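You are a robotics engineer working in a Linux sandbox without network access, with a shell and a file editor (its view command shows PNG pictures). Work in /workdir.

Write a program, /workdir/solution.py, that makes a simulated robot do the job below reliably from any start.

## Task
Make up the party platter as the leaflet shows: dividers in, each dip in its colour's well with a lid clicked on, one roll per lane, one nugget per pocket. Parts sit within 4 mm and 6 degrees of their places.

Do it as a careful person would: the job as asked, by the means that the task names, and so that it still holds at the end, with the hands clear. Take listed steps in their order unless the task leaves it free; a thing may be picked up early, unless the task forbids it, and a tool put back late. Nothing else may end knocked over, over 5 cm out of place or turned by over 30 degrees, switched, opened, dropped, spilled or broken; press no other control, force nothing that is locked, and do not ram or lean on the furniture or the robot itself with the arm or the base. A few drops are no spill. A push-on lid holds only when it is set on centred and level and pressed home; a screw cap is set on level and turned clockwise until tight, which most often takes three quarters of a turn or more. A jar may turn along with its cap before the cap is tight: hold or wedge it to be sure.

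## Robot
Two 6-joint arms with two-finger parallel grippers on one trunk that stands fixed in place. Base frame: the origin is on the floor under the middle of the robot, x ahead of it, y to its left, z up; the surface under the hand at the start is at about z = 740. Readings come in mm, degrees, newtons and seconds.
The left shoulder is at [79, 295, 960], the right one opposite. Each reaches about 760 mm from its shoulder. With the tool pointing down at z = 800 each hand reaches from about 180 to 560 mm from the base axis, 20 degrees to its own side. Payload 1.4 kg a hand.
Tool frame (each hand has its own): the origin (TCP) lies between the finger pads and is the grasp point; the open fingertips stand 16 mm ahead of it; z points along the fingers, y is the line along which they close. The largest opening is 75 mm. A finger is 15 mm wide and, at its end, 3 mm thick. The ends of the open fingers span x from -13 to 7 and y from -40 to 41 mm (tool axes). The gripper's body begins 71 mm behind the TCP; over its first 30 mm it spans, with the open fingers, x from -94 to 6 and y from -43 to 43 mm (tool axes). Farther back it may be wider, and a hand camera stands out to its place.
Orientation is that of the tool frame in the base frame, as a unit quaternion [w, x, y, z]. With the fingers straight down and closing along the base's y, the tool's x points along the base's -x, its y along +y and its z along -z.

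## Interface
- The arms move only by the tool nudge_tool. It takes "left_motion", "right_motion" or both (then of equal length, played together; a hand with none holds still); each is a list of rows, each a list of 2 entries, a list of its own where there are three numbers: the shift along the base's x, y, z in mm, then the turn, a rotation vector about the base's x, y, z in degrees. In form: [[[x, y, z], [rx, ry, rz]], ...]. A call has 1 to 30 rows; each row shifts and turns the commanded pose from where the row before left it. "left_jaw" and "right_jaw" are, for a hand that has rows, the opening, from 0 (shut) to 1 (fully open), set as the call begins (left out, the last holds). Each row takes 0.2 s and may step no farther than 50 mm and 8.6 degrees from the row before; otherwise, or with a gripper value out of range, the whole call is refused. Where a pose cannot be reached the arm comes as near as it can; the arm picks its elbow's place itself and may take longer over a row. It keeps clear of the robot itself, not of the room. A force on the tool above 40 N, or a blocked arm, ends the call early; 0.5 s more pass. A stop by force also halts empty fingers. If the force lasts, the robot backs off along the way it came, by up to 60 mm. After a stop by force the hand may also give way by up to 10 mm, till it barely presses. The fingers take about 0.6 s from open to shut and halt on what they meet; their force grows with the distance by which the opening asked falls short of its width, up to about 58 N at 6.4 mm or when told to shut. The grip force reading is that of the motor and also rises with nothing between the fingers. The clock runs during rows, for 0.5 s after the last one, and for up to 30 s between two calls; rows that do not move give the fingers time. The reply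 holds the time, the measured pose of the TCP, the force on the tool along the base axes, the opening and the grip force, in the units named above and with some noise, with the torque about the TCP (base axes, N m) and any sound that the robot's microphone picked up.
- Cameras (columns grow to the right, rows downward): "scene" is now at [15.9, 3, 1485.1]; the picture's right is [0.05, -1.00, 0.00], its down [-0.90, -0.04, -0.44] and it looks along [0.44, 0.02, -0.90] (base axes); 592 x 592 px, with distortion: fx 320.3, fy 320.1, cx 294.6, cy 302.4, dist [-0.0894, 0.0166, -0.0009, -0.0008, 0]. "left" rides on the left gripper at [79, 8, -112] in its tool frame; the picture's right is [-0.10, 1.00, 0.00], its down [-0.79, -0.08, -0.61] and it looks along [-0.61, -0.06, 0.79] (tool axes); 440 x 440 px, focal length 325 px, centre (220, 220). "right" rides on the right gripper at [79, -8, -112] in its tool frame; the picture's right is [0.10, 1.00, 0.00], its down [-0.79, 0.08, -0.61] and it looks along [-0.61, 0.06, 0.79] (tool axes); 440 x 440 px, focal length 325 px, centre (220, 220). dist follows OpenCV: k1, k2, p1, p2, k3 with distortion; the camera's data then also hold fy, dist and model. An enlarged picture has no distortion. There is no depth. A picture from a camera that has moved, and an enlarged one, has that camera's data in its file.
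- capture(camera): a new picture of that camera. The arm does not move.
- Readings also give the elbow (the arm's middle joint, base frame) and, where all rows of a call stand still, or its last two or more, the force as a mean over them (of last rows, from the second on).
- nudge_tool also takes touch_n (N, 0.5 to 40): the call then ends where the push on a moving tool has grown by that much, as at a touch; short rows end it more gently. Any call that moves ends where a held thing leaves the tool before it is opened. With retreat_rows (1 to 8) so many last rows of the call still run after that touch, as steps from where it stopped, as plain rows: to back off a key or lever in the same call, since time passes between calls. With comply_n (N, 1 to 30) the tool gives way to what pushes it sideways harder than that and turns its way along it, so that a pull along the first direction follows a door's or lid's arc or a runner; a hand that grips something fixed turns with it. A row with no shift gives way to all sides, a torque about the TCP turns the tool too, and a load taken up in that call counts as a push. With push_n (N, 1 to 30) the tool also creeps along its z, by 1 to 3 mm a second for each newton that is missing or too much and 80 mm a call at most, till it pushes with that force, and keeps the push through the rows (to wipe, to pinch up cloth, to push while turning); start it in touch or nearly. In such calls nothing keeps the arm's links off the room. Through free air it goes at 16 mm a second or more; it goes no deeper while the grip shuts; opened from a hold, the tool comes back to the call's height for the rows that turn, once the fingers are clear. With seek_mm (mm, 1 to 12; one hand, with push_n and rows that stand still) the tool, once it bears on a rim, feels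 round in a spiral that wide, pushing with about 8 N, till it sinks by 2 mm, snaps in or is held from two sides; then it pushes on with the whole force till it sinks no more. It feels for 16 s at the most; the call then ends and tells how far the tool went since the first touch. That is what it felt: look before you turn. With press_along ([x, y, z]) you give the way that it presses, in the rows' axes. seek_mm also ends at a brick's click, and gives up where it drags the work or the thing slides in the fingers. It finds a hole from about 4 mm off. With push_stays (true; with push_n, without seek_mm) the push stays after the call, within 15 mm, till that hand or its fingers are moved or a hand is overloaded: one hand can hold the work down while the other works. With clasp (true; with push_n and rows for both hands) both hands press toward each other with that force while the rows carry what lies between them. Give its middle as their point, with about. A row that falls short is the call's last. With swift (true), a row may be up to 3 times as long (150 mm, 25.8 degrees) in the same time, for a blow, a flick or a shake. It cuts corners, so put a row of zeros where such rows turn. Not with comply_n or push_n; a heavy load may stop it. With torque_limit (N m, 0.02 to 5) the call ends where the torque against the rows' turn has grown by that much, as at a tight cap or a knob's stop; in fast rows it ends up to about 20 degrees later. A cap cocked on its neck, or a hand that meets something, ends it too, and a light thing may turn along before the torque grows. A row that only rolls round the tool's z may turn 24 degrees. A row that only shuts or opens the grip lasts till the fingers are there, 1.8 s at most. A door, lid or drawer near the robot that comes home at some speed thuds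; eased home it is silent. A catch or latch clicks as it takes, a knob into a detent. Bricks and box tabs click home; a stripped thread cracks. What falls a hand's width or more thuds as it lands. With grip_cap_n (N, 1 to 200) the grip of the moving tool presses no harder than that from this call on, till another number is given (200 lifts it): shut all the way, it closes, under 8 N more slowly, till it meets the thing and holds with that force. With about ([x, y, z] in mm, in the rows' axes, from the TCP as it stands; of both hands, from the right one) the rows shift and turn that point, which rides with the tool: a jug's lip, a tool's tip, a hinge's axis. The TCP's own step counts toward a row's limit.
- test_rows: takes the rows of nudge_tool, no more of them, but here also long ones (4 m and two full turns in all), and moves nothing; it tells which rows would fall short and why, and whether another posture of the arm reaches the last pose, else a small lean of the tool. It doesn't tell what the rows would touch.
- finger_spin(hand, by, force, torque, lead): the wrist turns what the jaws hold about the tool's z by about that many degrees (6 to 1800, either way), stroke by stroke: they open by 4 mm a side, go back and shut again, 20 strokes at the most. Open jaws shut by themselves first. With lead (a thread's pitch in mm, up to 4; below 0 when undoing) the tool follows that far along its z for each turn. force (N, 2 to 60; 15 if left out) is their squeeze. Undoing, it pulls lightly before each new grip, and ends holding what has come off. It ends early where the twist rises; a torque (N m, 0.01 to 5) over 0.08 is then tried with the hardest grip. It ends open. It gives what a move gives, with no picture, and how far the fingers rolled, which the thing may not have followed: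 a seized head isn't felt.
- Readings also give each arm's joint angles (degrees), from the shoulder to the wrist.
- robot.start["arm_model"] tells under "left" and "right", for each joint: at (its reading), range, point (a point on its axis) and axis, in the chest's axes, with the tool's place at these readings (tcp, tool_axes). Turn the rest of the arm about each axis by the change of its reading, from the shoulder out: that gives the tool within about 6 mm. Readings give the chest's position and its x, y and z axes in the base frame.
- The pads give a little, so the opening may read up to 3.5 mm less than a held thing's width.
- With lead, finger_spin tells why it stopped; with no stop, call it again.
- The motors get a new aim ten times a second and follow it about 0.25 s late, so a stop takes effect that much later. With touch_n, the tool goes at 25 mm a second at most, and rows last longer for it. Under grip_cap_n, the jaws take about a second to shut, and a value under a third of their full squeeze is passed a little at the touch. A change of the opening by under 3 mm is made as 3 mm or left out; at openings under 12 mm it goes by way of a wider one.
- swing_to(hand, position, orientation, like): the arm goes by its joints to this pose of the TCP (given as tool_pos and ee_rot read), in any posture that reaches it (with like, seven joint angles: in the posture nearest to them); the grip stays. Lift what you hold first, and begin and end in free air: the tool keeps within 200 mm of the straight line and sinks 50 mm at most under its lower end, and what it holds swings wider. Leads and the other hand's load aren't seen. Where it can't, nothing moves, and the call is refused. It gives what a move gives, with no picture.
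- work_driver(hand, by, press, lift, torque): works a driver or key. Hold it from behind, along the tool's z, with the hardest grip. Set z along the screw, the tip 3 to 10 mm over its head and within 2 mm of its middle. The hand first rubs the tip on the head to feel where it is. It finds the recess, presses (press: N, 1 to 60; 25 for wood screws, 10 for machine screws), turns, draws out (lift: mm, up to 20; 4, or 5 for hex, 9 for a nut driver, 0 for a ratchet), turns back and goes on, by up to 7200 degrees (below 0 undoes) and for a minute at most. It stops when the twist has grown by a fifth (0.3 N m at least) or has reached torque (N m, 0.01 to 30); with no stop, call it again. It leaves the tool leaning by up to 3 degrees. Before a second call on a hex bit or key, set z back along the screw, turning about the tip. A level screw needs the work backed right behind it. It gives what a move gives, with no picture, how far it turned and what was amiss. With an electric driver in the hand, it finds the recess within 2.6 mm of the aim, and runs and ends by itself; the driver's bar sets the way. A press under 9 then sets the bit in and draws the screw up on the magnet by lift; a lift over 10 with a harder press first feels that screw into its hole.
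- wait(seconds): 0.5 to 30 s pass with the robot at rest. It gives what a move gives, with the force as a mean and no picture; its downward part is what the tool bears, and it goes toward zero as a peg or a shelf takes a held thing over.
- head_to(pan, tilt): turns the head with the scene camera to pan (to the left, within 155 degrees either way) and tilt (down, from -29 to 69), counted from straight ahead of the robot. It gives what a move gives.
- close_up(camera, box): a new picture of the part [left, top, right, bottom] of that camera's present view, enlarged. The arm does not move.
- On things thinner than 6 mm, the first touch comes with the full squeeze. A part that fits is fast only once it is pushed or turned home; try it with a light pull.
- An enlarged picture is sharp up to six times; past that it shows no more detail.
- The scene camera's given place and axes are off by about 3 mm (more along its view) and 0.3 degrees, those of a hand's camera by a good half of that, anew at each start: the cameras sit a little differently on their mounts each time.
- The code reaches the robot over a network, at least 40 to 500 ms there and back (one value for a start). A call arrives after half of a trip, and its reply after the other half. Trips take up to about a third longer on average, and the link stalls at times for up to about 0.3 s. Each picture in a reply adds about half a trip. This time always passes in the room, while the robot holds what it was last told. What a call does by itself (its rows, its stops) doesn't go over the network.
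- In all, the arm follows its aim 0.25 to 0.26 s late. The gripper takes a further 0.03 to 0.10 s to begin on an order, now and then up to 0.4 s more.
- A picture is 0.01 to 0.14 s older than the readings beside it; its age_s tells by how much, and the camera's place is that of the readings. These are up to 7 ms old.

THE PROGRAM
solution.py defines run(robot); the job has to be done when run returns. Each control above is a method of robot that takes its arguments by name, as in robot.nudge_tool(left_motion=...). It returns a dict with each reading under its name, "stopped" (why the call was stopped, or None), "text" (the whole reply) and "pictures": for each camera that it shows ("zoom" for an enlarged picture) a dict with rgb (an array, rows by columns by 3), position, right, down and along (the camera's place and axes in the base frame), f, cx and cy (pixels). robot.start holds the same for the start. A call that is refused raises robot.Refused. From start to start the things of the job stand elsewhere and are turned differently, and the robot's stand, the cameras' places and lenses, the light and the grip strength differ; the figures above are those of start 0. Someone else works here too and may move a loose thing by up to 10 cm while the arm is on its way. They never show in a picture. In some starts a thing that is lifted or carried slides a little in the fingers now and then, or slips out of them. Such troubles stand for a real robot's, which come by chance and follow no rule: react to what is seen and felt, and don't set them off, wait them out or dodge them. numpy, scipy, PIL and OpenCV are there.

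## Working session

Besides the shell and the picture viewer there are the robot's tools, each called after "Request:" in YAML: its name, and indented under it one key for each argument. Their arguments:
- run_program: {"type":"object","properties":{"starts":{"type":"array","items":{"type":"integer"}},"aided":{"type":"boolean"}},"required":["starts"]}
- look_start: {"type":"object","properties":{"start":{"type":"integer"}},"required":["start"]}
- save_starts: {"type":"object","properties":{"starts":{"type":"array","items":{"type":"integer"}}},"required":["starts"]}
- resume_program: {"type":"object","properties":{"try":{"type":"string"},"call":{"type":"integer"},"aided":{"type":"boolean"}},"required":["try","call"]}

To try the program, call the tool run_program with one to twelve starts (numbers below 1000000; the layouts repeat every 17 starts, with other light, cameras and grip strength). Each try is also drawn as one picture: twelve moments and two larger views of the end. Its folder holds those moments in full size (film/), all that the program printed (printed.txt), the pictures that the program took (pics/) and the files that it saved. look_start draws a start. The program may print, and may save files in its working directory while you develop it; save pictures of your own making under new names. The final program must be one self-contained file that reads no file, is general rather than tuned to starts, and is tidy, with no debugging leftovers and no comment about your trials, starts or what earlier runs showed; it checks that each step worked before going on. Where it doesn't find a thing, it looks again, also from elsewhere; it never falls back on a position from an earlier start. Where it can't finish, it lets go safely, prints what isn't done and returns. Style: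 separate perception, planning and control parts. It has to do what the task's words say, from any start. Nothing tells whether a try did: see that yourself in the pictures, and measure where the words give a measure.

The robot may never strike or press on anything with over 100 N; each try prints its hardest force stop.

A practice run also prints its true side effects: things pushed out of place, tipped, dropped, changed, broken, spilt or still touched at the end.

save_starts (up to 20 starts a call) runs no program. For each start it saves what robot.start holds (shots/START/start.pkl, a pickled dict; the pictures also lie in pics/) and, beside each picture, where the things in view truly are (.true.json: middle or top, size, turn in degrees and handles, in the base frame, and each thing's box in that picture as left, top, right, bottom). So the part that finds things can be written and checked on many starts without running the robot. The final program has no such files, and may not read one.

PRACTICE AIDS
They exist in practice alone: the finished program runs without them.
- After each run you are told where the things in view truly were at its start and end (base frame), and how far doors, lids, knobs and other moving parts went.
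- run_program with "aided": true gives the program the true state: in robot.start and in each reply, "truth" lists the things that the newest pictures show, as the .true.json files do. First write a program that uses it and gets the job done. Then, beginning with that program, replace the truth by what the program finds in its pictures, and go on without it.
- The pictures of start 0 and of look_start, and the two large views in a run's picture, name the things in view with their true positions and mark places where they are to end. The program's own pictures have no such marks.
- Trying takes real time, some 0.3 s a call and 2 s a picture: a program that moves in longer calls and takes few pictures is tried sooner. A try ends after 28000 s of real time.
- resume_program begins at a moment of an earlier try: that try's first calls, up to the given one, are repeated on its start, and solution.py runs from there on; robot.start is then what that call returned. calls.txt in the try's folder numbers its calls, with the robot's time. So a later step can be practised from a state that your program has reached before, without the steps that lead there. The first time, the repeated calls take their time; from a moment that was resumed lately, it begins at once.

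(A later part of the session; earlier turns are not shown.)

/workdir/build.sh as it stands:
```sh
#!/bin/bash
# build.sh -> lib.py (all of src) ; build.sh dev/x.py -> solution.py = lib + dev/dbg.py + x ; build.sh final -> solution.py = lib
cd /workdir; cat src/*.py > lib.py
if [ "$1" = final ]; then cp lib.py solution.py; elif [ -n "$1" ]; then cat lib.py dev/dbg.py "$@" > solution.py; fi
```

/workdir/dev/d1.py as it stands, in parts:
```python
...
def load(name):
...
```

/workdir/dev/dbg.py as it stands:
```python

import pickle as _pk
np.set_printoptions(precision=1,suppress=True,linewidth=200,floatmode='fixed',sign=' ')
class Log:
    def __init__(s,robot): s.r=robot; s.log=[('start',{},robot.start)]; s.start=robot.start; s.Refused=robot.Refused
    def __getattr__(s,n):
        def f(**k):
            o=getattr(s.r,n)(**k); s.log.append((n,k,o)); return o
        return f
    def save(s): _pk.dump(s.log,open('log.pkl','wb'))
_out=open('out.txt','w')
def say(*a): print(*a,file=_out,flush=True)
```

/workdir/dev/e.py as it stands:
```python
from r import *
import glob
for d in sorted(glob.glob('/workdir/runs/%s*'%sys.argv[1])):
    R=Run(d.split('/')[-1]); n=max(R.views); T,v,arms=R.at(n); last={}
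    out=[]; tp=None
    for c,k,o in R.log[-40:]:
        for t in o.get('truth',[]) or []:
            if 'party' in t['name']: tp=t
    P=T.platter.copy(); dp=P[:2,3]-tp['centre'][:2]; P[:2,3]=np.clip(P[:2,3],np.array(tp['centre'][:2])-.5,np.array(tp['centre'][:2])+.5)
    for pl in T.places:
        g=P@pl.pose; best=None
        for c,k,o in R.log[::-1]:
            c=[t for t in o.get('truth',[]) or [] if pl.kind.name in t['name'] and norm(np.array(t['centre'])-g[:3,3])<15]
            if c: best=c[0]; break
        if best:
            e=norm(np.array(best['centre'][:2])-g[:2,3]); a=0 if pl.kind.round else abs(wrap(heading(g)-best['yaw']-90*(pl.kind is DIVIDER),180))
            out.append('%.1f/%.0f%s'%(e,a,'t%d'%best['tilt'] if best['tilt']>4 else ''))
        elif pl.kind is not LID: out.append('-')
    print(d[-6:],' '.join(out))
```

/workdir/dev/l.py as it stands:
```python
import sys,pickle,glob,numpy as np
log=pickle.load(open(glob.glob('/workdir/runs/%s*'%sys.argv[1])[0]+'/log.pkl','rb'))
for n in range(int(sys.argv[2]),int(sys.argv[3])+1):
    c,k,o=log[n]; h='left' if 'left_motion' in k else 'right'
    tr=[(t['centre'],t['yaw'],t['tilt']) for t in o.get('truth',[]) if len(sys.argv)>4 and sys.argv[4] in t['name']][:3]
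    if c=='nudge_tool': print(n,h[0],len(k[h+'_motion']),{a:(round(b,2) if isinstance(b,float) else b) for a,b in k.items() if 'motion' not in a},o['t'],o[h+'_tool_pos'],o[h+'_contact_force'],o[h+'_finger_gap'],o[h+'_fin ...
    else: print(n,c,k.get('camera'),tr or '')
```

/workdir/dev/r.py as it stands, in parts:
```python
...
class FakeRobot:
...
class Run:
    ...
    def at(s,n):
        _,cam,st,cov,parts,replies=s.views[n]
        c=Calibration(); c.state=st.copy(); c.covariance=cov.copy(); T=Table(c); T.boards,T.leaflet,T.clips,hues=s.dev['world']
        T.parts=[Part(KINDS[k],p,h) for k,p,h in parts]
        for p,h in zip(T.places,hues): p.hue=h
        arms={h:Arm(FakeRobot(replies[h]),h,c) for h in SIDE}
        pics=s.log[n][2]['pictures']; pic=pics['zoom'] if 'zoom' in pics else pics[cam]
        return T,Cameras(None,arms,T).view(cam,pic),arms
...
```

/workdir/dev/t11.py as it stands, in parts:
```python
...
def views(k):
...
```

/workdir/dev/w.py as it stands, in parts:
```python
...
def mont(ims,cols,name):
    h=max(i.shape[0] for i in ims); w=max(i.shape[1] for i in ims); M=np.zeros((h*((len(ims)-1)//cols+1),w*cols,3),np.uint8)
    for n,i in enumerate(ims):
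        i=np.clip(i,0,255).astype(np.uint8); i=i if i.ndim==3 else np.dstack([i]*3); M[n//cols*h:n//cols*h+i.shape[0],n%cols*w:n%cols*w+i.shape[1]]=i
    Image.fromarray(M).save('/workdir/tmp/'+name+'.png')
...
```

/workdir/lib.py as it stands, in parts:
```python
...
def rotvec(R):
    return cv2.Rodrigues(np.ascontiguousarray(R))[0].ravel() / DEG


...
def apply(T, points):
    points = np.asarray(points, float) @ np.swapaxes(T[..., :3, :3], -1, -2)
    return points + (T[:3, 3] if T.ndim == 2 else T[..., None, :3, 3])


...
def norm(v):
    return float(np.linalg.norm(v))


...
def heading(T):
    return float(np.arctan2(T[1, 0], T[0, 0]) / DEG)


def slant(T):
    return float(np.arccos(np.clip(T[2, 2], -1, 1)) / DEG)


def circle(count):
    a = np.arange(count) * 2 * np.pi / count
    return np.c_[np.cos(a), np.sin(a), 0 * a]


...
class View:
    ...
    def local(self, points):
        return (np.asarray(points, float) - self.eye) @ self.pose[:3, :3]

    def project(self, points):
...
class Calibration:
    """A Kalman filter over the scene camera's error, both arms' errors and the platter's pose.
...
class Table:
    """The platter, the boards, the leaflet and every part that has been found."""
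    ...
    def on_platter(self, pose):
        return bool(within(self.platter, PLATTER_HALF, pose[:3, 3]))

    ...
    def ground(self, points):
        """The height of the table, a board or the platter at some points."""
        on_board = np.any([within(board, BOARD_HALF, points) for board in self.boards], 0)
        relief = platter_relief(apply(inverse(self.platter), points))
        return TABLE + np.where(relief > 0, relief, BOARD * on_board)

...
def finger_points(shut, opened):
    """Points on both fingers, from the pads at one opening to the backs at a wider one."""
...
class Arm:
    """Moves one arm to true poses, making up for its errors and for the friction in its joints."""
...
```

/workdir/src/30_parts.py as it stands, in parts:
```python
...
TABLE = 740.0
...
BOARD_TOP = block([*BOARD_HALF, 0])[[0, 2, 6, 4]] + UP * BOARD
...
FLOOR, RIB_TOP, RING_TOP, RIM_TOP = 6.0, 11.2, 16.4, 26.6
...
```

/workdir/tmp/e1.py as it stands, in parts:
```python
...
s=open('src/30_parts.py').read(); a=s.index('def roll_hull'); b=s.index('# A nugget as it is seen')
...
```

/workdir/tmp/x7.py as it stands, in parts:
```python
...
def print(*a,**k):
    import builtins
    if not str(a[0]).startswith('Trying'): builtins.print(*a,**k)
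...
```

```bash
cd /workdir; python3 dev/l.py 035_start66 424 439 | cut -c1-200; grep -c 'gap short' runs/03[45]*/out.txt runs/02[67]*/out.txt | grep -v ':0'; grep -B8 'gap short' runs/03[45]*/out.txt runs/02[67]*/out.txt | grep 'MOVE\|gap short' | cut -c1-170
```

```text
424 l 9 {} 997.9 [468.9, 37.4, 796.1] [-1.5, 1.3, 0.2] 25.6 1.9   
425 l 7 {} 1000.1 [469.9, 36.2, 790.3] [-1.4, 0.7, -0.1] 25.6 1.6   
426 l 4 {} 1001.8 [469.7, 37.3, 785.9] [-0.2, -0.2, 0.4] 25.6 2.3   
427 l 3 {} 1003.3 [469.7, 38.1, 782.9] [-5.0, 3.0, -1.6] 25.6 1.9   
428 l 4 {} 1005.0 [469.9, 35.7, 783.0] [0.8, -0.5, -0.3] 25.6 1.8   
429 l 6 {} 1007.1 [469.6, 37.0, 777.6] [-1.0, 1.1, 0.5] 25.6 1.4   
430 l 3 {} 1008.6 [470.1, 36.5, 775.2] [7.0, -4.1, -1.1] 25.6 2.5   
431 l 4 {} 1010.3 [470.2, 36.0, 772.8] [-1.3, 1.4, 0.0] 25.6 1.6   
432 l 4 {} 1012.0 [470.3, 36.4, 773.0] [0.5, -0.7, 0.5] 25.6 2.0   
433 l 3 {} 1013.5 [469.5, 36.6, 773.0] [1.5, -1.7, 0.4] 25.6 1.4   
434 l 6 {'left_jaw': 0.45} 1020.3 [470.3, 36.2, 773.1] [3.2, -1.3, -1.3] 27.7 0.1   
435 l 6 {'left_jaw': 0.36} 1022.6 [470.4, 36.4, 773.2] [1.4, -1.1, -0.2] 26.9 0.1   
436 l 5 {} 1024.5 [469.0, 37.5, 776.2] [0.5, 0.5, -1.6] 26.9 0.1   
437 l 6 {'left_jaw': 0.45} 1026.8 [469.6, 36.6, 778.3] [0.0, -0.5, 0.2] 33.9 0.1   
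438 l 17 {} 1031.1 [469.5, 38.2, 830.6] [-0.4, 0.5, -0.9] 33.9 0.0   
439 capture left 
runs/034_start58/out.txt:1
runs/035_start66/out.txt:1
runs/026_startc/out.txt:1
runs/034_start58/out.txt-#294 t657 MOVE l roll(351,344)->(564,50) c3.5 y0 t-20 l-6 a4 g28/43/33
runs/034_start58/out.txt:  gap short #319 33.74442182845896 31.6
runs/035_start66/out.txt-#408 t952 MOVE l roll(531,298)->(470,38) c1.6 y180 t10 l0 a2 g28/44/33
runs/035_start66/out.txt:  gap short #434 33.900000000000006 27.7
runs/026_startc/out.txt-#436 t926 MOVE l roll(521,357)->(379,82) c1.0 y180 t0 l0 a0 g28/43/33
runs/026_startc/out.txt:  gap short #460 33.5 27.9
```

```bash
cd /workdir; cat dev/v.py; cat src/70_room.py
```

```text
from r import *
# python3 v.py RUN kind n n n ... : crops of the highest/nearest part of a kind with its model
R=Run(sys.argv[1]); kind=KINDS[sys.argv[2]]; ims=[]
for a in sys.argv[3:]:
    n,*xy=map(int,a.split(',')); n=min(k for k in R.views if k>=n); T,v,arms=R.at(n); ok=T.sight(v)
    p=nearest(T,np.array(xy),kind) if xy else max(T.parts_of(kind),key=lambda p:p.centre[2])
    ims.append(crop(v,p.centre,part_edges(v,kind,p.pose),T.hiding(v,p),max(kind.half[0]*1.25,60),360)); cv2.putText(ims[-1],'%d %s'%(n,v.camera),(5,20),0,.6,(255,255,0),2)
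mont(ims,min(len(ims),5),'a')
# ======================================================================================
# Planning: where a hand fits
# ======================================================================================

CARRY_HEIGHT = TABLE + 60      # above everything that lies on the table
HALF_TABLE = 640.0             # the hands stay within this much to either side of the middle between the boards


def finger_points(shut, opened):
    """Points on both fingers, from the pads at one opening to the backs at a wider one."""
    points = []
    for z in (16, 13, 9, 4, -2, -9, -17, -26, -38, -52, -66):
        back = np.interp(z, (-70, -25, 2, 14, 16), (-70, -42, -16, -7, -4))
        front = np.interp(z, (11, 16), (8, 5))
        thickness = np.interp(z, (-66, -53, -30, -5, 11, 16), (24, 22, 13, 4.6, 3, 2))
        xs = np.linspace(back, front, 5)
        points += [(x, side * y, z) for x in xs for side in (-1, 1) for y in (shut / 2 + 1, opened / 2 + thickness)]
    return np.array(points)


CAMERA_POINTS = np.vstack([lathe((15, -21), (26, -5), (24, 12)), [(0, 0, -26)]])[:, ::-1] * [-1, 1, 1] + [86, 0, -129]
BODY_POINTS = np.vstack([surface((-98, -52, -104), (10, 52, -68), 14), CAMERA_POINTS,
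                         lathe((38, -125), (55, -150), (75, -175), (70, -220)) - [WRIST_TO_TCP[0], 0, 0]])


def hand_points(shut, opened):
    return np.vstack([finger_points(shut, opened), BODY_POINTS])


def guarded_points(gap):
    """The edges of the boxes around a hand that the robot keeps clear of its own body."""
    boxes = [((-9, 7), gap / 2 + 3.3, (-20, 16)), ((-52, 6.5), gap / 2 + 13.8, (-51, -22)),
             ((-85, 6), gap / 2 + 24, (-68, -51)), ((-94, 6), 43, (-101, -71))]
    edges = [combinations(xs, (-y, y), np.linspace(*zs, 7)).T for xs, y, zs in boxes]
    return np.vstack(edges + [CAMERA_POINTS])


def strain(model, tools, gap):
    """How awkward some tool poses are for an arm; infinite where it cannot take them."""
    q = model.rough_joints(tools)
    slack = np.nan_to_num(np.minimum(q - JOINT_LOW, JOINT_HIGH - q), nan=-1)
    stretch = 6 * ramp(np.nan_to_num(q[..., 2]), 62, JOINT_LOW[2]) ** 2
    cost = np.where(slack.min(-1) > 0, (ramp(slack, 14, 0) ** 2).sum(-1) + stretch, np.inf)
    near = np.isfinite(cost) & (tools[..., 0, 3] < PLATE_HIGH[0] + 200)
    points = apply(forward(model.hand, q[near]), guarded_points(gap))
    from_plate = np.linalg.norm(np.maximum(np.maximum(PLATE_LOW - points, points - PLATE_HIGH), 0), axis=-1)
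    from_arm = np.linalg.norm((points - shoulder(model.hand))[..., :2], axis=-1) - 62
    room = np.minimum(from_plate, from_arm).min(-1, initial=np.inf)
    cost[near] += np.where(room > 7.5, ramp(room, 20, 7.5) ** 2, np.inf)
    return cost


class Room:
    """A map of how high things reach, in cells of one mm."""
    LOW, HIGH = np.array([60, -760]), np.array([1000, 760])

    def __init__(self, table, without=None):
        self.cells = np.full(self.HIGH - self.LOW, TABLE, np.float32)
        self.widened = {}
        for board in table.boards:
            self.add(apply(board, box((*-BOARD_HALF, 0), (*BOARD_HALF, BOARD))))
        middle = np.mean([board[1, 3] for board in table.boards])
        for side in (-1, 1):
            self.fence(middle + side * HALF_TABLE, side)
        for clip in table.clips:
            self.add(apply(clip, CLIP_RAIL))
        self.add_relief(table.platter, block([*PLATTER_HALF, 0]), platter_relief)
        self.add_relief(table.leaflet, LEAFLET, lambda points: np.interp(points[..., 0], *LEAFLET[:3, ::2].T, 0, 0)
                        * (abs(points[..., 1]) < LEAFLET[:, 1].max()))
        for part in table.parts:
            if part is not without:
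                self.add(part.corners)

    def window(self, points):
        low, high = (np.clip(v[:2], self.LOW, self.HIGH).astype(int) for v in (points.min(0) - 2, points.max(0) + 3))
        (a, b), (c, d) = low - self.LOW, high - self.LOW
        return self.cells[a:c, b:d], low, high

    def add(self, corners):
        cells, low, _ = self.window(corners)
        if cells.size:
            body = np.zeros(cells.shape, np.float32)
            outline = cv2.convexHull((corners[:, 1::-1] - low[::-1]).astype(np.float32))[:, 0]
            fill(body, outline, float(corners[:, 2].max()))
            np.maximum(cells, body, out=cells)

    def fence(self, y, side):
        """Bars everything to one side of a line."""
        self.cells[:, (np.arange(self.LOW[1], self.HIGH[1]) - y) * side > 0] = 2 * TABLE

    def add_relief(self, pose, corners, relief):
        cells, low, high = self.window(apply(pose, corners))
        points = apply(inverse(pose), ground_grid(low + 0.5, high, TABLE, 1))
        np.maximum(cells, TABLE + relief(points).astype(np.float32), out=cells)

    def height(self, points, margin):
        """The highest thing within a margin of each point."""
        if margin not in self.widened:
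            disc = cv2.getStructuringElement(cv2.MORPH_ELLIPSE if margin < 6 else cv2.MORPH_RECT, (2 * margin + 1,) * 2)
            self.widened[margin] = cv2.dilate(self.cells, disc)
        at = (np.clip(points[..., :2], self.LOW, self.HIGH - 1) - self.LOW).astype(int)
        return self.widened[margin][at[..., 0], at[..., 1]]

    def clearance(self, poses, points, margin):
        """How far a body stays above everything, at each of some poses."""
        points = apply(poses, points)
        return (points[..., 2] - self.height(points, margin)).min(-1)


def way_out(tool):
    """The line along which open fingers come and go: upward, clear of the plate, and along their pads."""
    closing = tool[..., :3, 1]
    wish = UP + [0.6, 0, 0] * ramp(apply(tool, [[0, 0, FINGER_TIP]])[..., 0] - PLATE_HIGH[0], 45, 20)
    return unit(wish - closing * (closing * wish).sum(-1, keepdims=True))


def hovering(tool, foot):
    """The pose on the way out at which a part's foot has risen to the carrying height."""
    way = way_out(tool)
    return shifted(tool, way * np.maximum(CARRY_HEIGHT - foot, 30) / way[..., 2:])


def route(model, room, start, end, points, gap):
    """Joint angles that lead from one posture to another with the hand's points in free air."""
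    ends = model.rough_pose(np.array([start, end]))
    count = int(max(norm(difference(*ends)[:3]) / 22, abs(end - start).max() / 5)) + 3
    t = np.linspace(0, 1, count)[:, None]
    direct = model.rough_pose(start + (end - start) * t)
    lowest = apply(direct, points)[..., 2].min(1, keepdims=True)
    floor, bulge = min(lowest[0, 0], lowest[-1, 0]), np.minimum(1.4 * np.sin(np.pi * t), 1)
    inward = (shoulder(model.hand) + [290, 0, 0] - direct[:, :3, 3]) * [1, 1, 0]
    for rise, pull in ((0, 0), (0, 0.15), (35, 0), (35, 0.3), (90, 0), (90, 0.4), (90, 0.8), (160, 0.8)):
        tools = shifted(direct, UP * np.maximum(floor + rise * bulge - lowest, 0) + pull * bulge * inward)
        if np.isfinite(strain(model, tools[1:-1], gap)).all():
            clearance = room.clearance(tools, points, 12)
            if clearance.min() >= min(6, clearance[0], clearance[-1]):
                return model.rough_joints(tools)[1:]
    return None


def lookout(model, room, target, yaw, tilt=0.0, distance=280.0):
    """A tool pose, as near to the wish as may be, from which the hand's camera sees a point past the fingers."""
    turn, nod, lean, farther = combinations(range(-60, 61, 10), range(-40, 31, 10), (-20, 0, 20), (-0.25, 0, 0.25, 0.5))
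    R = pointing(yaw + turn, tilt + nod, lean)
    ahead = model.mount[:3, 3] + np.outer(distance * (1 + farther), model.mount[:3, :3] @ [0, -0.17, 1])
    tools = frame(target - (R @ ahead[..., None])[..., 0], R)
    cost = (turn / 30) ** 2 + (nod / 25) ** 2 + (lean / 20) ** 2 + (farther / 0.25) ** 2 + 2 * strain(model, tools, FULL_GAP)
    points = hand_points(FULL_GAP, FULL_GAP)
    cost[(room.clearance(tools, points, 25) < 20) | (apply(tools, points)[..., 2].min(1) < CARRY_HEIGHT)] = np.inf
    return tools[cost.argmin()] if np.isfinite(cost.min()) else None
```

```bash
cd /workdir/dev; python3 v.py 035_start66 roll 423 439,470,38 464,470,38 517,470,38 2>&1 | tail -3
```

```text
(no output)
```

View /workdir/tmp/a.png

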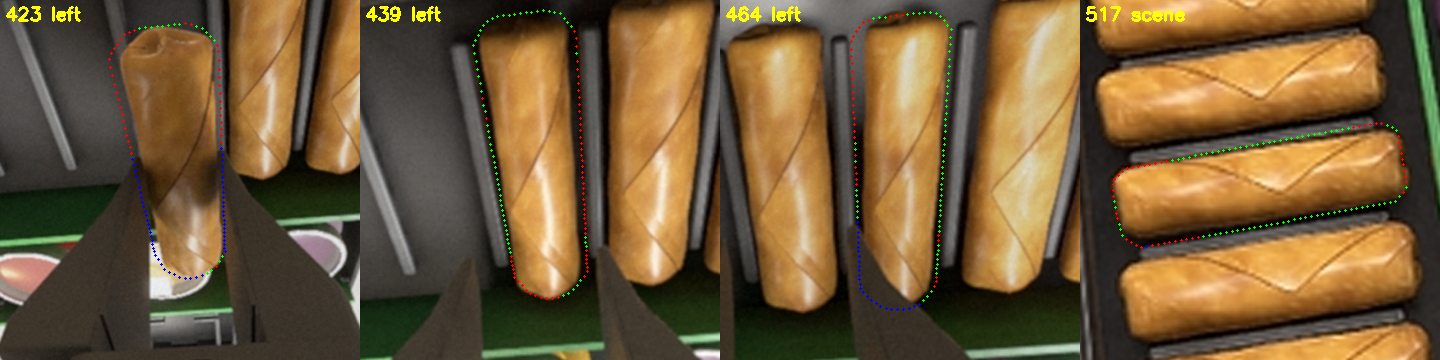

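```bash
cd /workdir; python3 dev/l.py 026_startc 455 464 | cut -c1-200; python3 dev/l.py 034_start58 314 323 | cut -c1-200; cat dev/r.py; python3 - <<'E'
import pickle
L=pickle.load(open('/workdir/runs/035_start66/log.pkl','rb'))
print(L[434][2].get('text','')[:1500]); print({k:v for k,v in L[434][2].items() if k not in('truth','pictures','text')})
E
```

```text
455 l 7 {} 968.6 [378.1, 83.9, 775.3] [0.6, 0.2, 0.8] 23.1 5.1   
456 l 4 {} 970.1 [377.0, 83.6, 771.5] [-0.2, -0.5, 0.4] 23.1 5.7   
457 l 4 {} 971.6 [376.2, 84.9, 767.9] [-0.2, 1.2, 0.3] 23.1 5.3   
458 l 5 {} 973.3 [375.9, 85.4, 769.2] [-0.8, -0.4, -1.1] 23.1 5.7   
459 l 3 {} 974.5 [375.7, 85.5, 770.3] [0.7, -1.0, -1.4] 23.1 5.9   
460 l 6 {'left_jaw': 0.45} 981.2 [376.7, 85.4, 770.4] [-0.1, 0.7, -0.9] 27.9 0.1   
461 l 6 {'left_jaw': 0.36} 983.3 [376.7, 85.6, 772.5] [5.9, -5.4, 0.7] 27.2 0.3   
462 l 4 {} 984.8 [375.9, 86.4, 773.8] [0.3, -0.9, -2.0] 27.2 0.4   
463 l 6 {'left_jaw': 0.45} 986.9 [376.3, 86.2, 774.8] [0.5, -0.2, -0.7] 33.3 0.0   
464 l 16 {} 990.8 [377.0, 87.1, 826.5] [1.6, -1.0, -0.8] 33.3 0.0   
314 l 3 {} 701.4 [564.0, 58.2, 788.0] [-2.9, 0.3, 0.1] 26.4 1.3   
315 l 4 {} 702.9 [564.5, 57.8, 782.8] [-3.6, 0.7, -0.1] 26.4 1.7   
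316 l 4 {} 704.5 [566.0, 57.6, 779.9] [1.0, -0.2, 0.5] 26.4 1.4   
317 l 3 {} 705.8 [564.5, 58.4, 775.8] [1.1, 0.0, -1.1] 26.4 1.8   
318 l 4 {} 707.3 [564.6, 58.6, 776.0] [-0.3, 0.7, -1.9] 26.4 2.2   
319 l 6 {'left_jaw': 0.45} 709.4 [566.8, 58.0, 776.8] [0.6, -0.2, -1.0] 31.6 0.1   
320 l 16 {} 713.3 [562.1, 59.3, 828.3] [0.6, -1.0, -0.9] 33.4 0.1   
321 capture left 
322 l 23 {'left_jaw': 0.59} 719.8 [415.3, 344.2, 832.8] [2.7, -0.2, -0.4] 44.4 0.1   
323 capture left 
import sys; sys.path[:0]=['/workdir/dev','/workdir']
from w import *
class FakeRobot:
    def __init__(s,start): s.start=start
class Run:
    def __init__(s,name):
        import glob; d=glob.glob('/workdir/runs/%s*'%name)[0]; s.dir=d
        s.log=pickle.load(open(d+'/log.pkl','rb')); s.dev=pickle.load(open(d+'/dev.pkl','rb')); s.views={v[0]:v for v in s.dev['views']}
    def at(s,n):
        _,cam,st,cov,parts,replies=s.views[n]
        c=Calibration(); c.state=st.copy(); c.covariance=cov.copy(); T=Table(c); T.boards,T.leaflet,T.clips,hues=s.dev['world']
        T.parts=[Part(KINDS[k],p,h) for k,p,h in parts]
        for p,h in zip(T.places,hues): p.hue=h
        arms={h:Arm(FakeRobot(replies[h]),h,c) for h in SIDE}
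        pics=s.log[n][2]['pictures']; pic=pics['zoom'] if 'zoom' in pics else pics[cam]
        return T,Cameras(None,arms,T).view(cam,pic),arms
def crop(v,centre,edges,mask=None,r=42,size=300,reach=1.2,img=None,gain=1):
    u=v.project(centre); s=v.scale(centre)*r; k=size/(2*s)
    img=v.rgb if img is None else img
    M=np.array([[k,0,size/2-k*(u[0]-.5)],[0,k,size/2-k*(u[1]-.5)]]); im=(cv2.warpAffine(img.astype(np.float32),M,(size,size),flags=cv2.INTER_CUBIC)*gain).clip(0,255).astype(np.uint8).copy()
    if im.ndim==2: im=np.dstack([im]*3).copy()
    for e in edges:
        if not len(e.points): continue
        o,vis,f=find_edges(v,e,reach,mask); uv=(v.project(e.points)-u)*k+size/2
        for a,b,c,d in zip(uv,o,vis,f): cv2.circle(im,tuple(int(x) for x in a),1,(0,255,0) if d and abs(b)<.9 else (255,0,0) if c else (0,0,255),-1)
    return im
def nearest(T,xy,kind=None): return min([p for p in T.parts if kind in(None,p.kind)],key=lambda p:norm(p.centre[:2]-xy))
t: 1020.3
left_tool_pos: [470.3, 36.2, 773.1]
left_ee_rot: [0.065, 0.714, 0.696, -0.045]
left_contact_force: [3.2, -1.3, -1.3]
left_mean force: [2.83, -1.82, -0.38]
left_ft_torque: [0.0, 0.02, 0.01]
left_finger_gap: 27.7
left_finger_force: 0.1
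left_joint angles: [34.8, 58.6, 0.0, 63.7, 51.4, 83.6, -56.3]
left_elbow: [260.9, 160.0, 1098.1]
right_tool_pos: [267.8, -461.8, 1044.9]
right_ee_rot: [0.158, 0.322, 0.932, -0.054]
right_contact_force: [0.9, 0.1, -0.5]
right_mean force: [0.15, -0.12, 0.12]
right_ft_torque: [0.02, 0.05, 0.01]
right_finger_gap: 66.6
right_finger_force: 0.0
right_joint angles: [-38.0, -8.3, 0.0, 97.1, 72.0, 90.0, 0.2]
right_elbow: [46.0, -288.9, 1221.0]
left joints allow a turn about the tool's z of: [60.0, -180.0]
chest position: [0.2, 0.1, 960.0]
chest axes: [[1.0, 0.0, 0.0], [0.0, 1.0, 0.0], [0.0, 0.0, 1.0]]
head pan, tilt: [-10.2, 61.8]
{'stopped': None, 't': 1020.3, 'left_tool_pos': [470.3, 36.2, 773.1], 'left_ee_rot': [0.065, 0.714, 0.696, -0.045], 'left_contact_force': [3.2, -1.3, -1.3], 'left_mean force': [2.83, -1.82, -0.38], 'left_ft_torque': [0.0, 0.02, 0.01], 'left_finger_gap': 27.7, 'left_finger_force': 0.1, 'left_joint angles': [34.8, 58.6, 0.0, 63.7, 51.4, 83.6, -56.3], 'left_elbow': [260.9, 160.0, 1098.1], 'right_tool_pos': [267.8, -461.8, 1044.9], 'right_ee_rot': [0.158, 0.322, 0.932, -0.054], 'right_contact_force': [0.9, 0.1, -0.5], 'right_mean force': [0.15, -0.12, 0.12], 'right_ft_torque': [0.02, 0.05, 0.01], 'right_finger_gap': 66.6, 'right_finger_force': 0.0, 'right_joint angles': [-38.0, -8.3, 0.0, 97.1, 72.0, 90.0, 0.2], 'right_elbow': [46.0, -288.9, 1221.0], "left joints allow a turn about the tool's z of": [60.0, -180.0], 'chest position': [0.2, 0.1, 960.0], 'chest axes': [[1.0, 0.0, 0.0], [0.0, 1.0, 0.0], [0.0, 0.0, 1.0]], 'head pan, tilt': [-10.2, 61.8]}
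```

```bash
cd /workdir/dev; ../build.sh >/dev/null 2>&1 || (cd ..; ./build.sh); cat > y3.py <<'E'
from r import *
import glob
res={}
for run in sys.argv[1:]:
  for d in sorted(glob.glob('/workdir/runs/%s*'%run)):
    R=Run(d.split('/')[-1]); cap={}; last={}
    for i,(n,k,o) in enumerate(R.log):
        if n!='nudge_tool' or not isinstance(o,dict): continue
        h='left' if 'left_motion' in k else 'right'
        if 'grip_cap_n' in k: cap[h]=k['grip_cap_n']
        elif h+'_jaw' in k and cap.get(h):
            c=cap.pop(h); g=k[h+'_jaw']*75; prev=last[h]
            if prev[h+'_finger_gap']>5 and c<9:
                m=max(v for v in R.views if v<i); _,cam,st,cov,parts,replies=R.views[m]
                cal=Calibration(); cal.state=st.copy(); T=Table(cal); T.boards=R.dev['world'][0]
                a=Arm(FakeRobot(prev),h,cal)
                if T.on_platter(a.pose):
                    tips=np.vstack([finger_points(x,x+2) for x in np.arange(a.gap,g+1,2)]); P=apply(a.pose,tips)
                    res.setdefault('roll' if c<5 else 'nugget',[]).append(((P[:,2]-T.ground(P)).min(),P[:,2].min()-TABLE-RIB_TOP,g-o[h+'_finger_gap'],d[-12:],i))
        last[h]=o
for k,v in res.items():
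    A=np.array([x[:3] for x in v]); print(k,len(A),'clear',np.percentile(A[:,0],[0,2,5,10,25,50,75,95]).round(1),'above rib top',np.percentile(A[:,1],[0,2,5,10,25,50,75,95]).round(1))
    for x in sorted(v)[:10]+[x for x in v if x[2]>1.5]: print('   %.1f %.1f short %.1f'%x[:3],*x[3:])
E
python3 y3.py 035 034 027 026
```

```text
roll 456 clear [-6.6  0.2  0.8  0.9  1.2  1.8  2.7  4.5] above rib top [-2.4 -0.3  0.4  0.8  1.1  1.7  2.7  4.6]
   -6.6 4.1 short -0.5 /034_start60 494
   -2.2 1.2 short -0.4 /035_start75 465
   -0.8 -0.8 short 0.0 /027_start27 794
   -0.8 -0.9 short 0.1 s/026_start5 475
   -0.3 -0.3 short -0.1 /027_start26 574
   -0.2 -0.3 short 0.1 s/026_startg 584
   -0.2 -0.2 short 0.0 /027_start34 645
   -0.1 -0.1 short -0.2 s/026_startd 547
   0.1 5.0 short -0.1 s/026_start1 427
   0.2 0.2 short 0.2 /027_start32 569
   0.8 0.8 short 6.2 /035_start66 434
   0.7 0.7 short 2.1 /034_start58 319
   1.1 1.0 short 5.6 s/026_startc 460
   3.2 0.8 short 1.7 s/026_startf 317
   1.0 -1.9 short 2.0 s/026_startf 451
nugget 211 clear [-3.6  0.4  0.8  0.9  1.3  1.8  2.5  4.1] above rib top [-3.6 -1.4  0.2  0.8  1.1  1.7  2.4  4.1]
   -3.6 -0.3 short -0.1 /034_start61 763
   -0.1 -0.1 short 0.5 /035_start67 643
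   0.2 0.1 short 0.0 /035_start67 507
   0.3 0.3 short 0.2 /035_start64 691
   0.4 0.4 short -0.3 /034_start58 820
   0.5 0.5 short -0.3 /034_start57 721
   0.5 0.5 short 0.0 /034_start56 673
   0.8 0.8 short 0.0 /035_start68 846
   0.8 0.8 short -0.4 /035_start66 639
   0.8 3.6 short 0.2 /035_start75 665
```

```bash
cd /workdir; awk '/MOVE . roll/{f=1} /MOVE . nugget/{f=0} f' runs/035_start76/out.txt | cut -c1-170 | sed -n '22,60p'; cd dev; python3 - <<'E'
from r import *
np.set_printoptions(precision=1,suppress=True)
for name in ('035_start76','034_start59'):
    R=Run(name)
    for n in sorted(R.views):
        parts=R.views[n][4]
        c=[p for k,p,h in parts if k=='roll' and norm(p[:2,3]-[375,491])<10]
        if c and n>380 and n<480: print(name,n,R.views[n][1],c[0][:3,3],rotvec(c[0][:3,:3]),slant(c[0]))
    print([t for t in R.log[20][2].get('truth',[]) or [] if 'roll' in t['name'] and t['tilt']], [ (b[:3,3],heading(b)) for b in R.dev['world'][0]])
    for c,k,o in R.log:
        t=[t for t in (o.get('truth',[]) or []) if 'roll' in t['name'] and t['tilt']>5] if isinstance(o,dict) else []
        if t: print(t); break
E
```

```text
  down #411 7 miss [ 0.5  0.0 -0.0 -0.0  0.1  0.1] 
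  put #414 (112, 122) [ 0.4 -2.3 -0.1] [ 2.4  0.8] ERR [-1.3 -1.6 -0.6] yaw -0 tilt 2
#414 t938 MOVE l roll(490,467)->(378,139) c1.4 y0 t0 l0 a0 g28/44/33
  seen #417 [ 3.9  1.0 -0.6  4.4  1.0  1.1] (119, 124) ERR [ 0.3 -0.2 -1.7] yaw 0 tilt 2
  down #425 8 miss [ 0.4  0.6  0.8  0.2  0.1  0.1] 
  shut 23.8 4.8
  held #429 [-0.7  1.3  1.0  0.1  0.8 -0.6] ('roll', 68, 70) platter (43, 44) ERR [-1.6 -0.6 -0.8] yaw 1 tilt 3
  down #436 7 miss [-0.5 -0.1 -0.1 -0.0  0.0 -0.0] 
  put #439 (105, 124) [-0.1  0.3 -0.1] [ 0.3  1.9] ERR [-1.0  0.9 -0.6] yaw 0 tilt 2
#439 t993 MOVE l roll(372,490)->(339,139) c3.0 y0 t0 l0 a0 g28/44/33
  seen #442 [ 1.4  2.5  0.6  0.2  0.7  0.8] (119, 124) ERR [-0.9  2.4 -1.4] yaw 0 tilt 24
  down #449 7 miss [ 0.2  0.2  0.0  0.0  0.0 -0.0] 
  shut 20.9 6.2
  held #453 [-1.6  0.4 -0.6 -0.0  0.2 -0.9] ('roll', 53, 54) platter (40, 43) ERR [-1.6 -0.4  0.7] yaw 1 tilt 26
  down #461 8 miss [-0.1  0.0  1.6 -0.1 -0.1  0.0] 
  put #464 (108, 123) [-2.5 -1.0  0.0] [ 2.7  1.7] ERR [-0.8 -0.3  0.5] yaw 0 tilt 2
#464 t1050 MOVE l roll(580,424)->(300,139) c7.0 y180 t0 l6 a15 g28/34/33
  seen #466 [ 2.5  3.1  0.7 -1.9 -0.6 -1.3] (117, 121) ERR [ 0.5  2.9 -1.3] yaw 0 tilt 30
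  down #476 8 miss [-0.2 -0.0  0.4 -0.1 -0.1  0.0] 
  shut 22.3 2.5
  held #481 [-4.2  0.3 -0.2 -0.0  0.3 -0.4] ('roll', 55, 58) platter (35, 35) ERR [-2.0  0.1  2.8] yaw -0 tilt 34
  down #488 7 miss [-1.0  0.8 -0.0  0.2  0.3 -0.0] 
  put #491 (114, 119) [-4.0 -2.4  0.0] [ 4.6  2.0] ERR [-1.6 -0.7 -0.5] yaw 1 tilt 13
#491 SETBACK no roll is found that can be put in (114, 119)
#496 survey [2, 3, 3, 6, 6]
#496 t1121 MOVE l roll(297,138)->(300,139) c9.6 y0 t0 l12 a14 g28/34/33
  seen #498 [-1.2 -0.6 -0.1  4.6 -0.1 -1.4] (123, 129) ERR [-2.1 -0.5 -0.3] yaw -1 tilt 13
#498 t1130 MOVE l roll(295,137)->(425,275)* c19.5 y0 t-10 l18 a32 g28/35/37
  seen #500 [-0.9  2.6 -0.2 -2.7  0.4  1.0] (107, 112) ERR [-2.9  2.1 -0.4] yaw -0 tilt 13
#500 SETBACK no roll is found that can be put in (107, 112)
#504 survey [2, 3, 3, 6, 6]
#504 SETBACK no roll is found that can be put in (107, 112)
#507 survey [2, 3, 3, 6, 6]
035_start76 390 left [ 372.7  490.9  751.0] [-0.2 -1.1 -0.4] 1.0829478381210191
035_start76 392 left [ 372.7  490.9  751.0] [-0.2 -1.1 -0.4] 1.0829478381210191
035_start76 404 left [ 372.7  490.9  751.0] [-0.2 -1.1 -0.4] 1.0829478381210191
035_start76 414 left [ 372.7  490.9  751.0] [-0.2 -1.1 -0.4] 1.0829478381210191
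035_start76 417 left [ 372.7  490.9  751.0] [-0.2 -1.1 -0.4] 1.0829478381210191
035_start76 429 left [ 372.7  490.9  751.0] [-0.2 -1.1 -0.4] 1.0829478381210191
035_start76 439 left [ 372.7  490.9  751.0] [-0.2 -1.1 -0.4] 1.0829478381210191
035_start76 442 left [ 372.7  490.9  751.0] [-0.2 -1.1 -0.4] 1.0829478381210191
[{'name': 'golden spring roll', 'centre': [375.0, 491.0, 753.0], 'size': [101.0, 29.0, 23.0], 'yaw': 0.0, 'tilt': 24, 'foot_top_z': [736.0, 770.0]}, {'name': 'golden spring roll', 'centre': [494.0, 469.0, 760.0], 'size': [101.0, 29.0, 23.0], 'yaw': 85.0, 'tilt': 2, 'foot_top_z': [747.0, 772.0]}, {'name': 'golden spring roll', 'centre': [582.0, 425.0, 753.0], 'size': [101.0, 29.0, 23.0], 'yaw': -90.0, 'tilt': 30, 'foot_top_z': [735.0, 771.0]}] [(array([ 392.0,  347.0,  740.0]), 2.7370812190272498e-17), (array([ 394.0, -280.0,  740.0]), 2.7370812190272498e-17)]
[{'name': 'golden spring roll', 'centre': [375.0, 491.0, 753.0], 'size': [101.0, 29.0, 23.0], 'yaw': 0.0, 'tilt': 24, 'foot_top_z': [736.0, 770.0]}, {'name': 'golden spring roll', 'centre': [582.0, 425.0, 753.0], 'size': [101.0, 29.0, 23.0], 'yaw': -90.0, 'tilt': 30, 'foot_top_z': [735.0, 771.0]}]
034_start59 381 left [ 376.2  490.4  751.7] [-0.3 -1.4 -1.0] 1.3939259058416482
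034_start59 394 left [ 376.2  490.4  751.7] [-0.3 -1.4 -1.0] 1.3939259058416482
034_start59 405 left [ 376.2  490.4  751.7] [-0.3 -1.4 -1.0] 1.3939259058416482
034_start59 407 left [ 376.2  490.4  751.7] [-0.3 -1.4 -1.0] 1.3939259058416482
034_start59 419 left [ 376.2  490.4  751.7] [-0.3 -1.4 -1.0] 1.3939259058416482
034_start59 430 left [ 376.2  490.4  751.7] [-0.3 -1.4 -1.0] 1.3939259058416482
034_start59 433 left [ 376.2  490.4  751.7] [-0.3 -1.4 -1.0] 1.3939259058416482
034_start59 445 left [ 376.2  490.4  751.7] [-0.3 -1.4 -1.0] 1.3939259058416482
034_start59 455 left [ 376.2  490.4  751.7] [-0.3 -1.4 -1.0] 1.3939259058416482
034_start59 458 left [ 376.2  490.4  751.7] [-0.3 -1.4 -1.0] 1.3939259058416482
034_start59 471 scene [ 372.4  492.5  751.4] [-0.0 -0.0 -0.1] 0.0422214094441036
034_start59 472 scene [ 372.4  492.5  751.4] [-0.0 -0.0 -0.1] 0.0422214094441036
034_start59 473 scene [ 372.4  492.5  751.4] [-0.0 -0.0 -0.1] 0.0422214094441036
034_start59 475 left [ 374.5  486.3  751.5] [-0.0  0.0 -0.0] 0.04744389625869231
[{'name': 'golden spring roll', 'centre': [375.0, 492.0, 753.0], 'size': [101.0, 29.0, 23.0], 'yaw': 0.0, 'tilt': 24, 'foot_top_z': [736.0, 770.0]}, {'name': 'golden spring roll', 'centre': [493.0, 469.0, 760.0], 'size': [101.0, 29.0, 23.0], 'yaw': 85.0, 'tilt': 2, 'foot_top_z': [747.0, 772.0]}, {'name': 'golden spring roll', 'centre': [582.0, 425.0, 753.0], 'size': [101.0, 29.0, 23.0], 'yaw': -90.0, 'tilt': 30, 'foot_top_z': [735.0, 771.0]}] [(array([ 393.0,  346.9,  740.0]), 0.0), (array([ 395.0, -281.1,  740.0]), 0.0)]
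[{'name': 'golden spring roll', 'centre': [375.0, 492.0, 753.0], 'size': [101.0, 29.0, 23.0], 'yaw': 0.0, 'tilt': 24, 'foot_top_z': [736.0, 770.0]}]
```

```bash
cd /workdir; python3 - <<'E'
import glob,json
for d in sorted(glob.glob('shots/*'),key=lambda s:int(s.split('/')[1])):
    seen={}
    for f in glob.glob(d+'/pics/*.true.json'):
        J=json.load(open(f)); J=J if isinstance(J,list) else J.get('things',J)
        for t in J:
            if t.get('tilt',0)>4: seen[(t['name'][-6:],tuple(t['centre']))]=(t['tilt'],t['yaw'])
    print(d,seen)
E
cd dev; python3 e.py 035; python3 - <<'E'
import pickle,glob,collections
for run in ('035','034','027','026'):
  for d in sorted(glob.glob('/workdir/runs/%s*'%run)):
    L=pickle.load(open(d+'/log.pkl','rb')); S=collections.OrderedDict()
    for i,(n,k,o) in enumerate(L):
        if isinstance(o,dict):
            for t in o.get('truth') or []:
                if 'roll' in t['name'] and t['tilt']>5 and t['centre'][2]<765: S.setdefault(tuple(int(c//8) for c in t['centre']),[t['centre'],t['tilt'],i,i])[3]=i
    if S: print(d[-12:],len(L),list(S.values()))
E
```

```text
shots/0 {}
shots/1 {}
shots/2 {}
shots/3 {}
shots/4 {('g roll', (531.0, 478.0, 756.0)): (7, 137.0)}
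shots/5 {}
shots/6 {('g roll', (509.0, 462.0, 759.0)): (12, -33.0)}
shots/7 {}
shots/8 {('g roll', (375.0, 492.0, 753.0)): (24, 0.0)}
shots/9 {}
shots/10 {('g roll', (618.0, 489.0, 758.0)): (9, -119.0), ('nugget', (632.0, 368.0, 754.0)): (36, -92.0), ('nugget', (630.0, 299.0, 756.0)): (34, 89.0)}
shots/11 {}
shots/12 {}
shots/13 {}
shots/14 {}
shots/15 {}
shots/16 {}
tart62 1.2/0 0.2/0 - - 1.4/0 1.8/0 2.4/1 1.9/0 1.7/0 1.8/1 2.3/1 0.6/2 1.6/0 0.6/3 0.5/1 2.0/0 2.4/2
tart63 0.4/0 0.9/0 - - 0.9/0 1.6/1 1.6/2 0.2/1 1.0/1 1.0/0 0.9/0 1.8/2 0.7/4 0.5/1 1.8/3 1.6/2 1.9/4
tart64 1.1/0 1.9/0 - - 1.4/0 0.9/1 1.9/0 1.5/0 1.7/0 1.2/0 0.6/1 2.2/4 1.9/0 0.3/0 0.2/0 1.5/2 2.6/1
tart65 0.4/0 0.8/0 - - 0.7/0 1.3/2 1.9/1 1.1/0 2.8/0 2.4/0 0.8/1 1.8/2 1.1/0 1.8/2 0.8/2 1.4/1 1.3/1
tart66 0.4/0 1.1/0 - - 0.8/0 0.6/1 1.6/0 1.5/1 0.9/0 1.4/1 1.3/1 3.0/2 0.8/3 1.6/1 2.3/1 1.7/3 1.6/1
tart67 0.2/0 0.0/0 - - 0.8/0 1.1/1 0.4/0 0.5/0 1.1/0 1.9/1 0.2/1 1.4/1 0.9/0 1.9/0 2.0/0 1.5/0 0.4/1
tart68 1.0/0 0.1/0 - - 0.5/0 1.8/1 1.4/0 0.9/1 1.4/1 1.0/1 0.7/1 2.1/0 1.1/1 2.1/0 1.8/2 1.5/3 1.1/0
tart71 0.7/0 1.2/0 - - 1.1/0 2.2/0 1.0/0 1.2/0 0.9/0 1.8/0 0.2/1 2.8/2 1.1/2 1.6/0 0.9/2 0.3/1 1.8/2
tart75 0.6/0 1.0/0 - - 0.5/0 1.4/1 1.1/0 1.5/0 1.9/0 1.0/1 0.4/1 3.5/1 2.5/1 1.5/0 2.2/1 1.3/0 1.4/4
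tart76 0.6/0 1.0/0 - - 0.8/0 0.9/0 0.7/1 1.2/0 0.7/1 2.1/1 2.9/1t12 2.6/2 1.3/1 1.4/3 0.4/2 1.4/2 2.7/0
/035_start62 775 [[[324.0, 95.0, 760.0], 7, 428, 428], [[324.0, 96.0, 758.0], 7, 429, 429]]
/035_start71 1056 [[[424.0, 22.0, 762.0], 7, 540, 541]]
/035_start75 937 [[[627.0, 333.0, 758.0], 9, 0, 454]]
/035_start76 812 [[[375.0, 491.0, 753.0], 24, 0, 450], [[582.0, 425.0, 753.0], 30, 0, 477], [[342.0, 139.0, 764.0], 25, 458, 459], [[341.0, 139.0, 759.0], 25, 460, 461], [[301.0, 138.0, 764.0], 34, 486, 487], [[301.0, 139.0, 759.0], 35, 488, 811]]
/034_start52 982 [[[348.0, 92.0, 761.0], 6, 591, 592]]
/034_start53 817 [[[330.0, 139.0, 764.0], 6, 459, 461]]
/034_start55 785 [[[531.0, 478.0, 756.0], 7, 0, 475]]
/034_start57 774 [[[508.0, 462.0, 759.0], 12, 0, 440]]
/034_start58 981 [[[626.0, 333.0, 758.0], 9, 0, 456]]
/034_start59 1002 [[[375.0, 492.0, 753.0], 24, 0, 467], [[582.0, 425.0, 753.0], 30, 3, 600], [[587.0, 425.0, 754.0], 48, 583, 583], [[582.0, 410.0, 752.0], 7, 674, 674], [[302.0, 137.0, 763.0], 7, 683, 683], [[302.0, 138.0, 759.0], 7, 684, 685]]
/034_start61 928 [[[618.0, 489.0, 758.0], 9, 0, 476], [[614.0, 490.0, 758.0], 9, 477, 477]]
/027_start20 846 [[[385.0, 31.0, 762.0], 9, 399, 399], [[384.0, 32.0, 758.0], 9, 400, 402], [[267.0, 33.0, 762.0], 7, 548, 548], [[267.0, 31.0, 760.0], 7, 549, 549], [[267.0, 31.0, 758.0], 7, 550, 550]]
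/027_start21 825 [[[531.0, 478.0, 756.0], 7, 0, 428]]
/027_start23 836 [[[509.0, 462.0, 759.0], 12, 0, 475]]
/027_start24 897 [[[627.0, 333.0, 758.0], 9, 3, 447], [[406.0, 53.0, 762.0], 6, 431, 431]]
/027_start27 898 [[[618.0, 489.0, 758.0], 9, 3, 480], [[615.0, 490.0, 758.0], 9, 481, 481]]
/027_start34 959 [[[250.0, 90.0, 764.0], 6, 551, 555], [[250.0, 90.0, 758.0], 6, 553, 554]]
s/026_start1 791 [[[309.0, 92.0, 763.0], 8, 423, 424]]
s/026_start8 799 [[[375.0, 492.0, 753.0], 24, 0, 428], [[582.0, 425.0, 753.0], 30, 3, 453], [[342.0, 140.0, 762.0], 22, 437, 439], [[341.0, 141.0, 759.0], 22, 438, 438], [[301.0, 142.0, 764.0], 30, 462, 463]]
s/026_starta 1184 [[[618.0, 489.0, 758.0], 9, 0, 528], [[510.0, 140.0, 764.0], 6, 369, 369]]
s/026_startg 750 [[[272.0, 132.0, 762.0], 7, 476, 477]]
```

```bash
cd /workdir/dev; python3 v.py 035_start76 roll 442,372,490 453 466,580,424 481 491,297,138 496,297,138 498,297,138 810,297,138 2>&1 | tail -3
```

```text
(no output)
```

View /workdir/tmp/a.png

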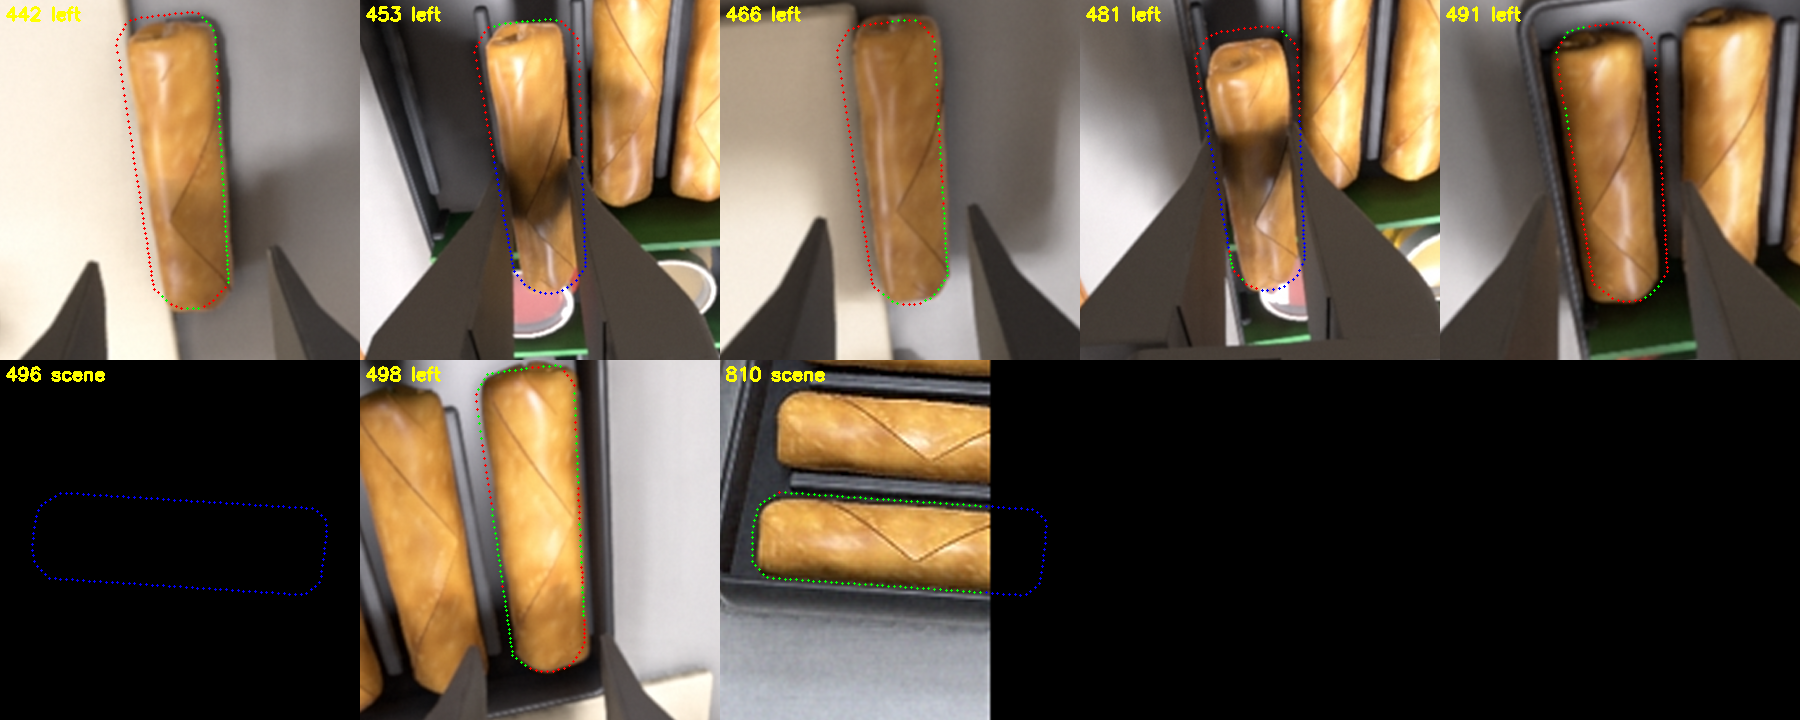

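```bash
cd /workdir/dev; cat > y4.py <<'E'
from r import *
R=Run('035_start76'); ims=[]
for n,xy,tr in ((442,(375,491),(375,491,753)),(466,(582,425),(582,425,753)),(470-70,(375,491),(375,491,753))):
    n=min(k for k in R.views if k>=n); T,v,arms=R.at(n); im=cv2.resize(v.rgb,None,fx=1.6,fy=1.6,interpolation=cv2.INTER_CUBIC).astype(np.uint8).copy()
    c=apply(T.boards[0],BOARD_TOP)
    for a,b in zip(c,np.roll(c,1,0)):
        P=np.linspace(a,b,80); P=P[v.local(P)[:,2]>30]
        for u in v.project(P): cv2.circle(im,tuple(int(x) for x in (u+.5)*1.6),1,(255,0,0),-1)
    cv2.circle(im,tuple(int(x) for x in (v.project(np.array(tr,float))+.5)*1.6),3,(0,0,255),-1)
    ims.append(cv2.resize(im,(704,704)))
mont(ims[:2],2,'a')
E
python3 y4.py; cd ..; cat src/57_furniture.py | head -80
```

```text
def edge_strength(view):
    light = np.log(smooth(view.rgb, 0.8) + 10)
    light = np.dstack([light[..., 1], 2 * (light[..., :2] - light[..., 1:])])
    slope = np.sqrt(sum((d ** 2).sum(-1) for d in np.gradient(light, axis=(0, 1))))
    return np.where(view.covered, 0.6, ramp(slope, 0.01, 0.05))


def search_outline(view, corners, middle, reach, step, turns):
    """The pose, within a reach of another, at which a quadrangle lies best on a picture's edges."""
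    outline = np.vstack([np.linspace(a, b, 16)[1:-1] for a, b in zip(corners, np.roll(corners, 1, 0))])
    places = ground_grid(middle[:2, 3] - reach, middle[:2, 3] + reach, TABLE, step).reshape(-1, 1, 3)
    turned = middle[:3, :3] @ rz(turns)
    scores = np.array([sample(view.layer(edge_strength), view.project(places + outline @ R.T)).mean(1) for R in turned])
    turn, place = np.unravel_index(scores.argmax(), scores.shape)
    return frame(places[place, 0], turned[turn])


def refine_outline(view, corners, pose):
    return search_outline(view, corners, pose, 14, 1, np.arange(-2, 2.1, 0.5))


def search_furniture(view, platter):
    """The board on each side of the platter, and the leaflet that leans back behind it."""
    rough = [(corners, search_outline(view, corners, frame(platter[:3, 3] + offset), reach, 5, np.arange(-12, 13, 2)))
             for corners, offset, reach in ((BOARD_TOP, (0, 395, 0), (150, 105)), (BOARD_TOP, (0, -395, 0), (150, 105)),
                                            (LEAFLET[[0, 1, 4, 3]], (245, 0, 0), (135, 200)))]
    *boards, leaflet = (refine_outline(view, *found) for found in rough)
    return boards, leaflet
```

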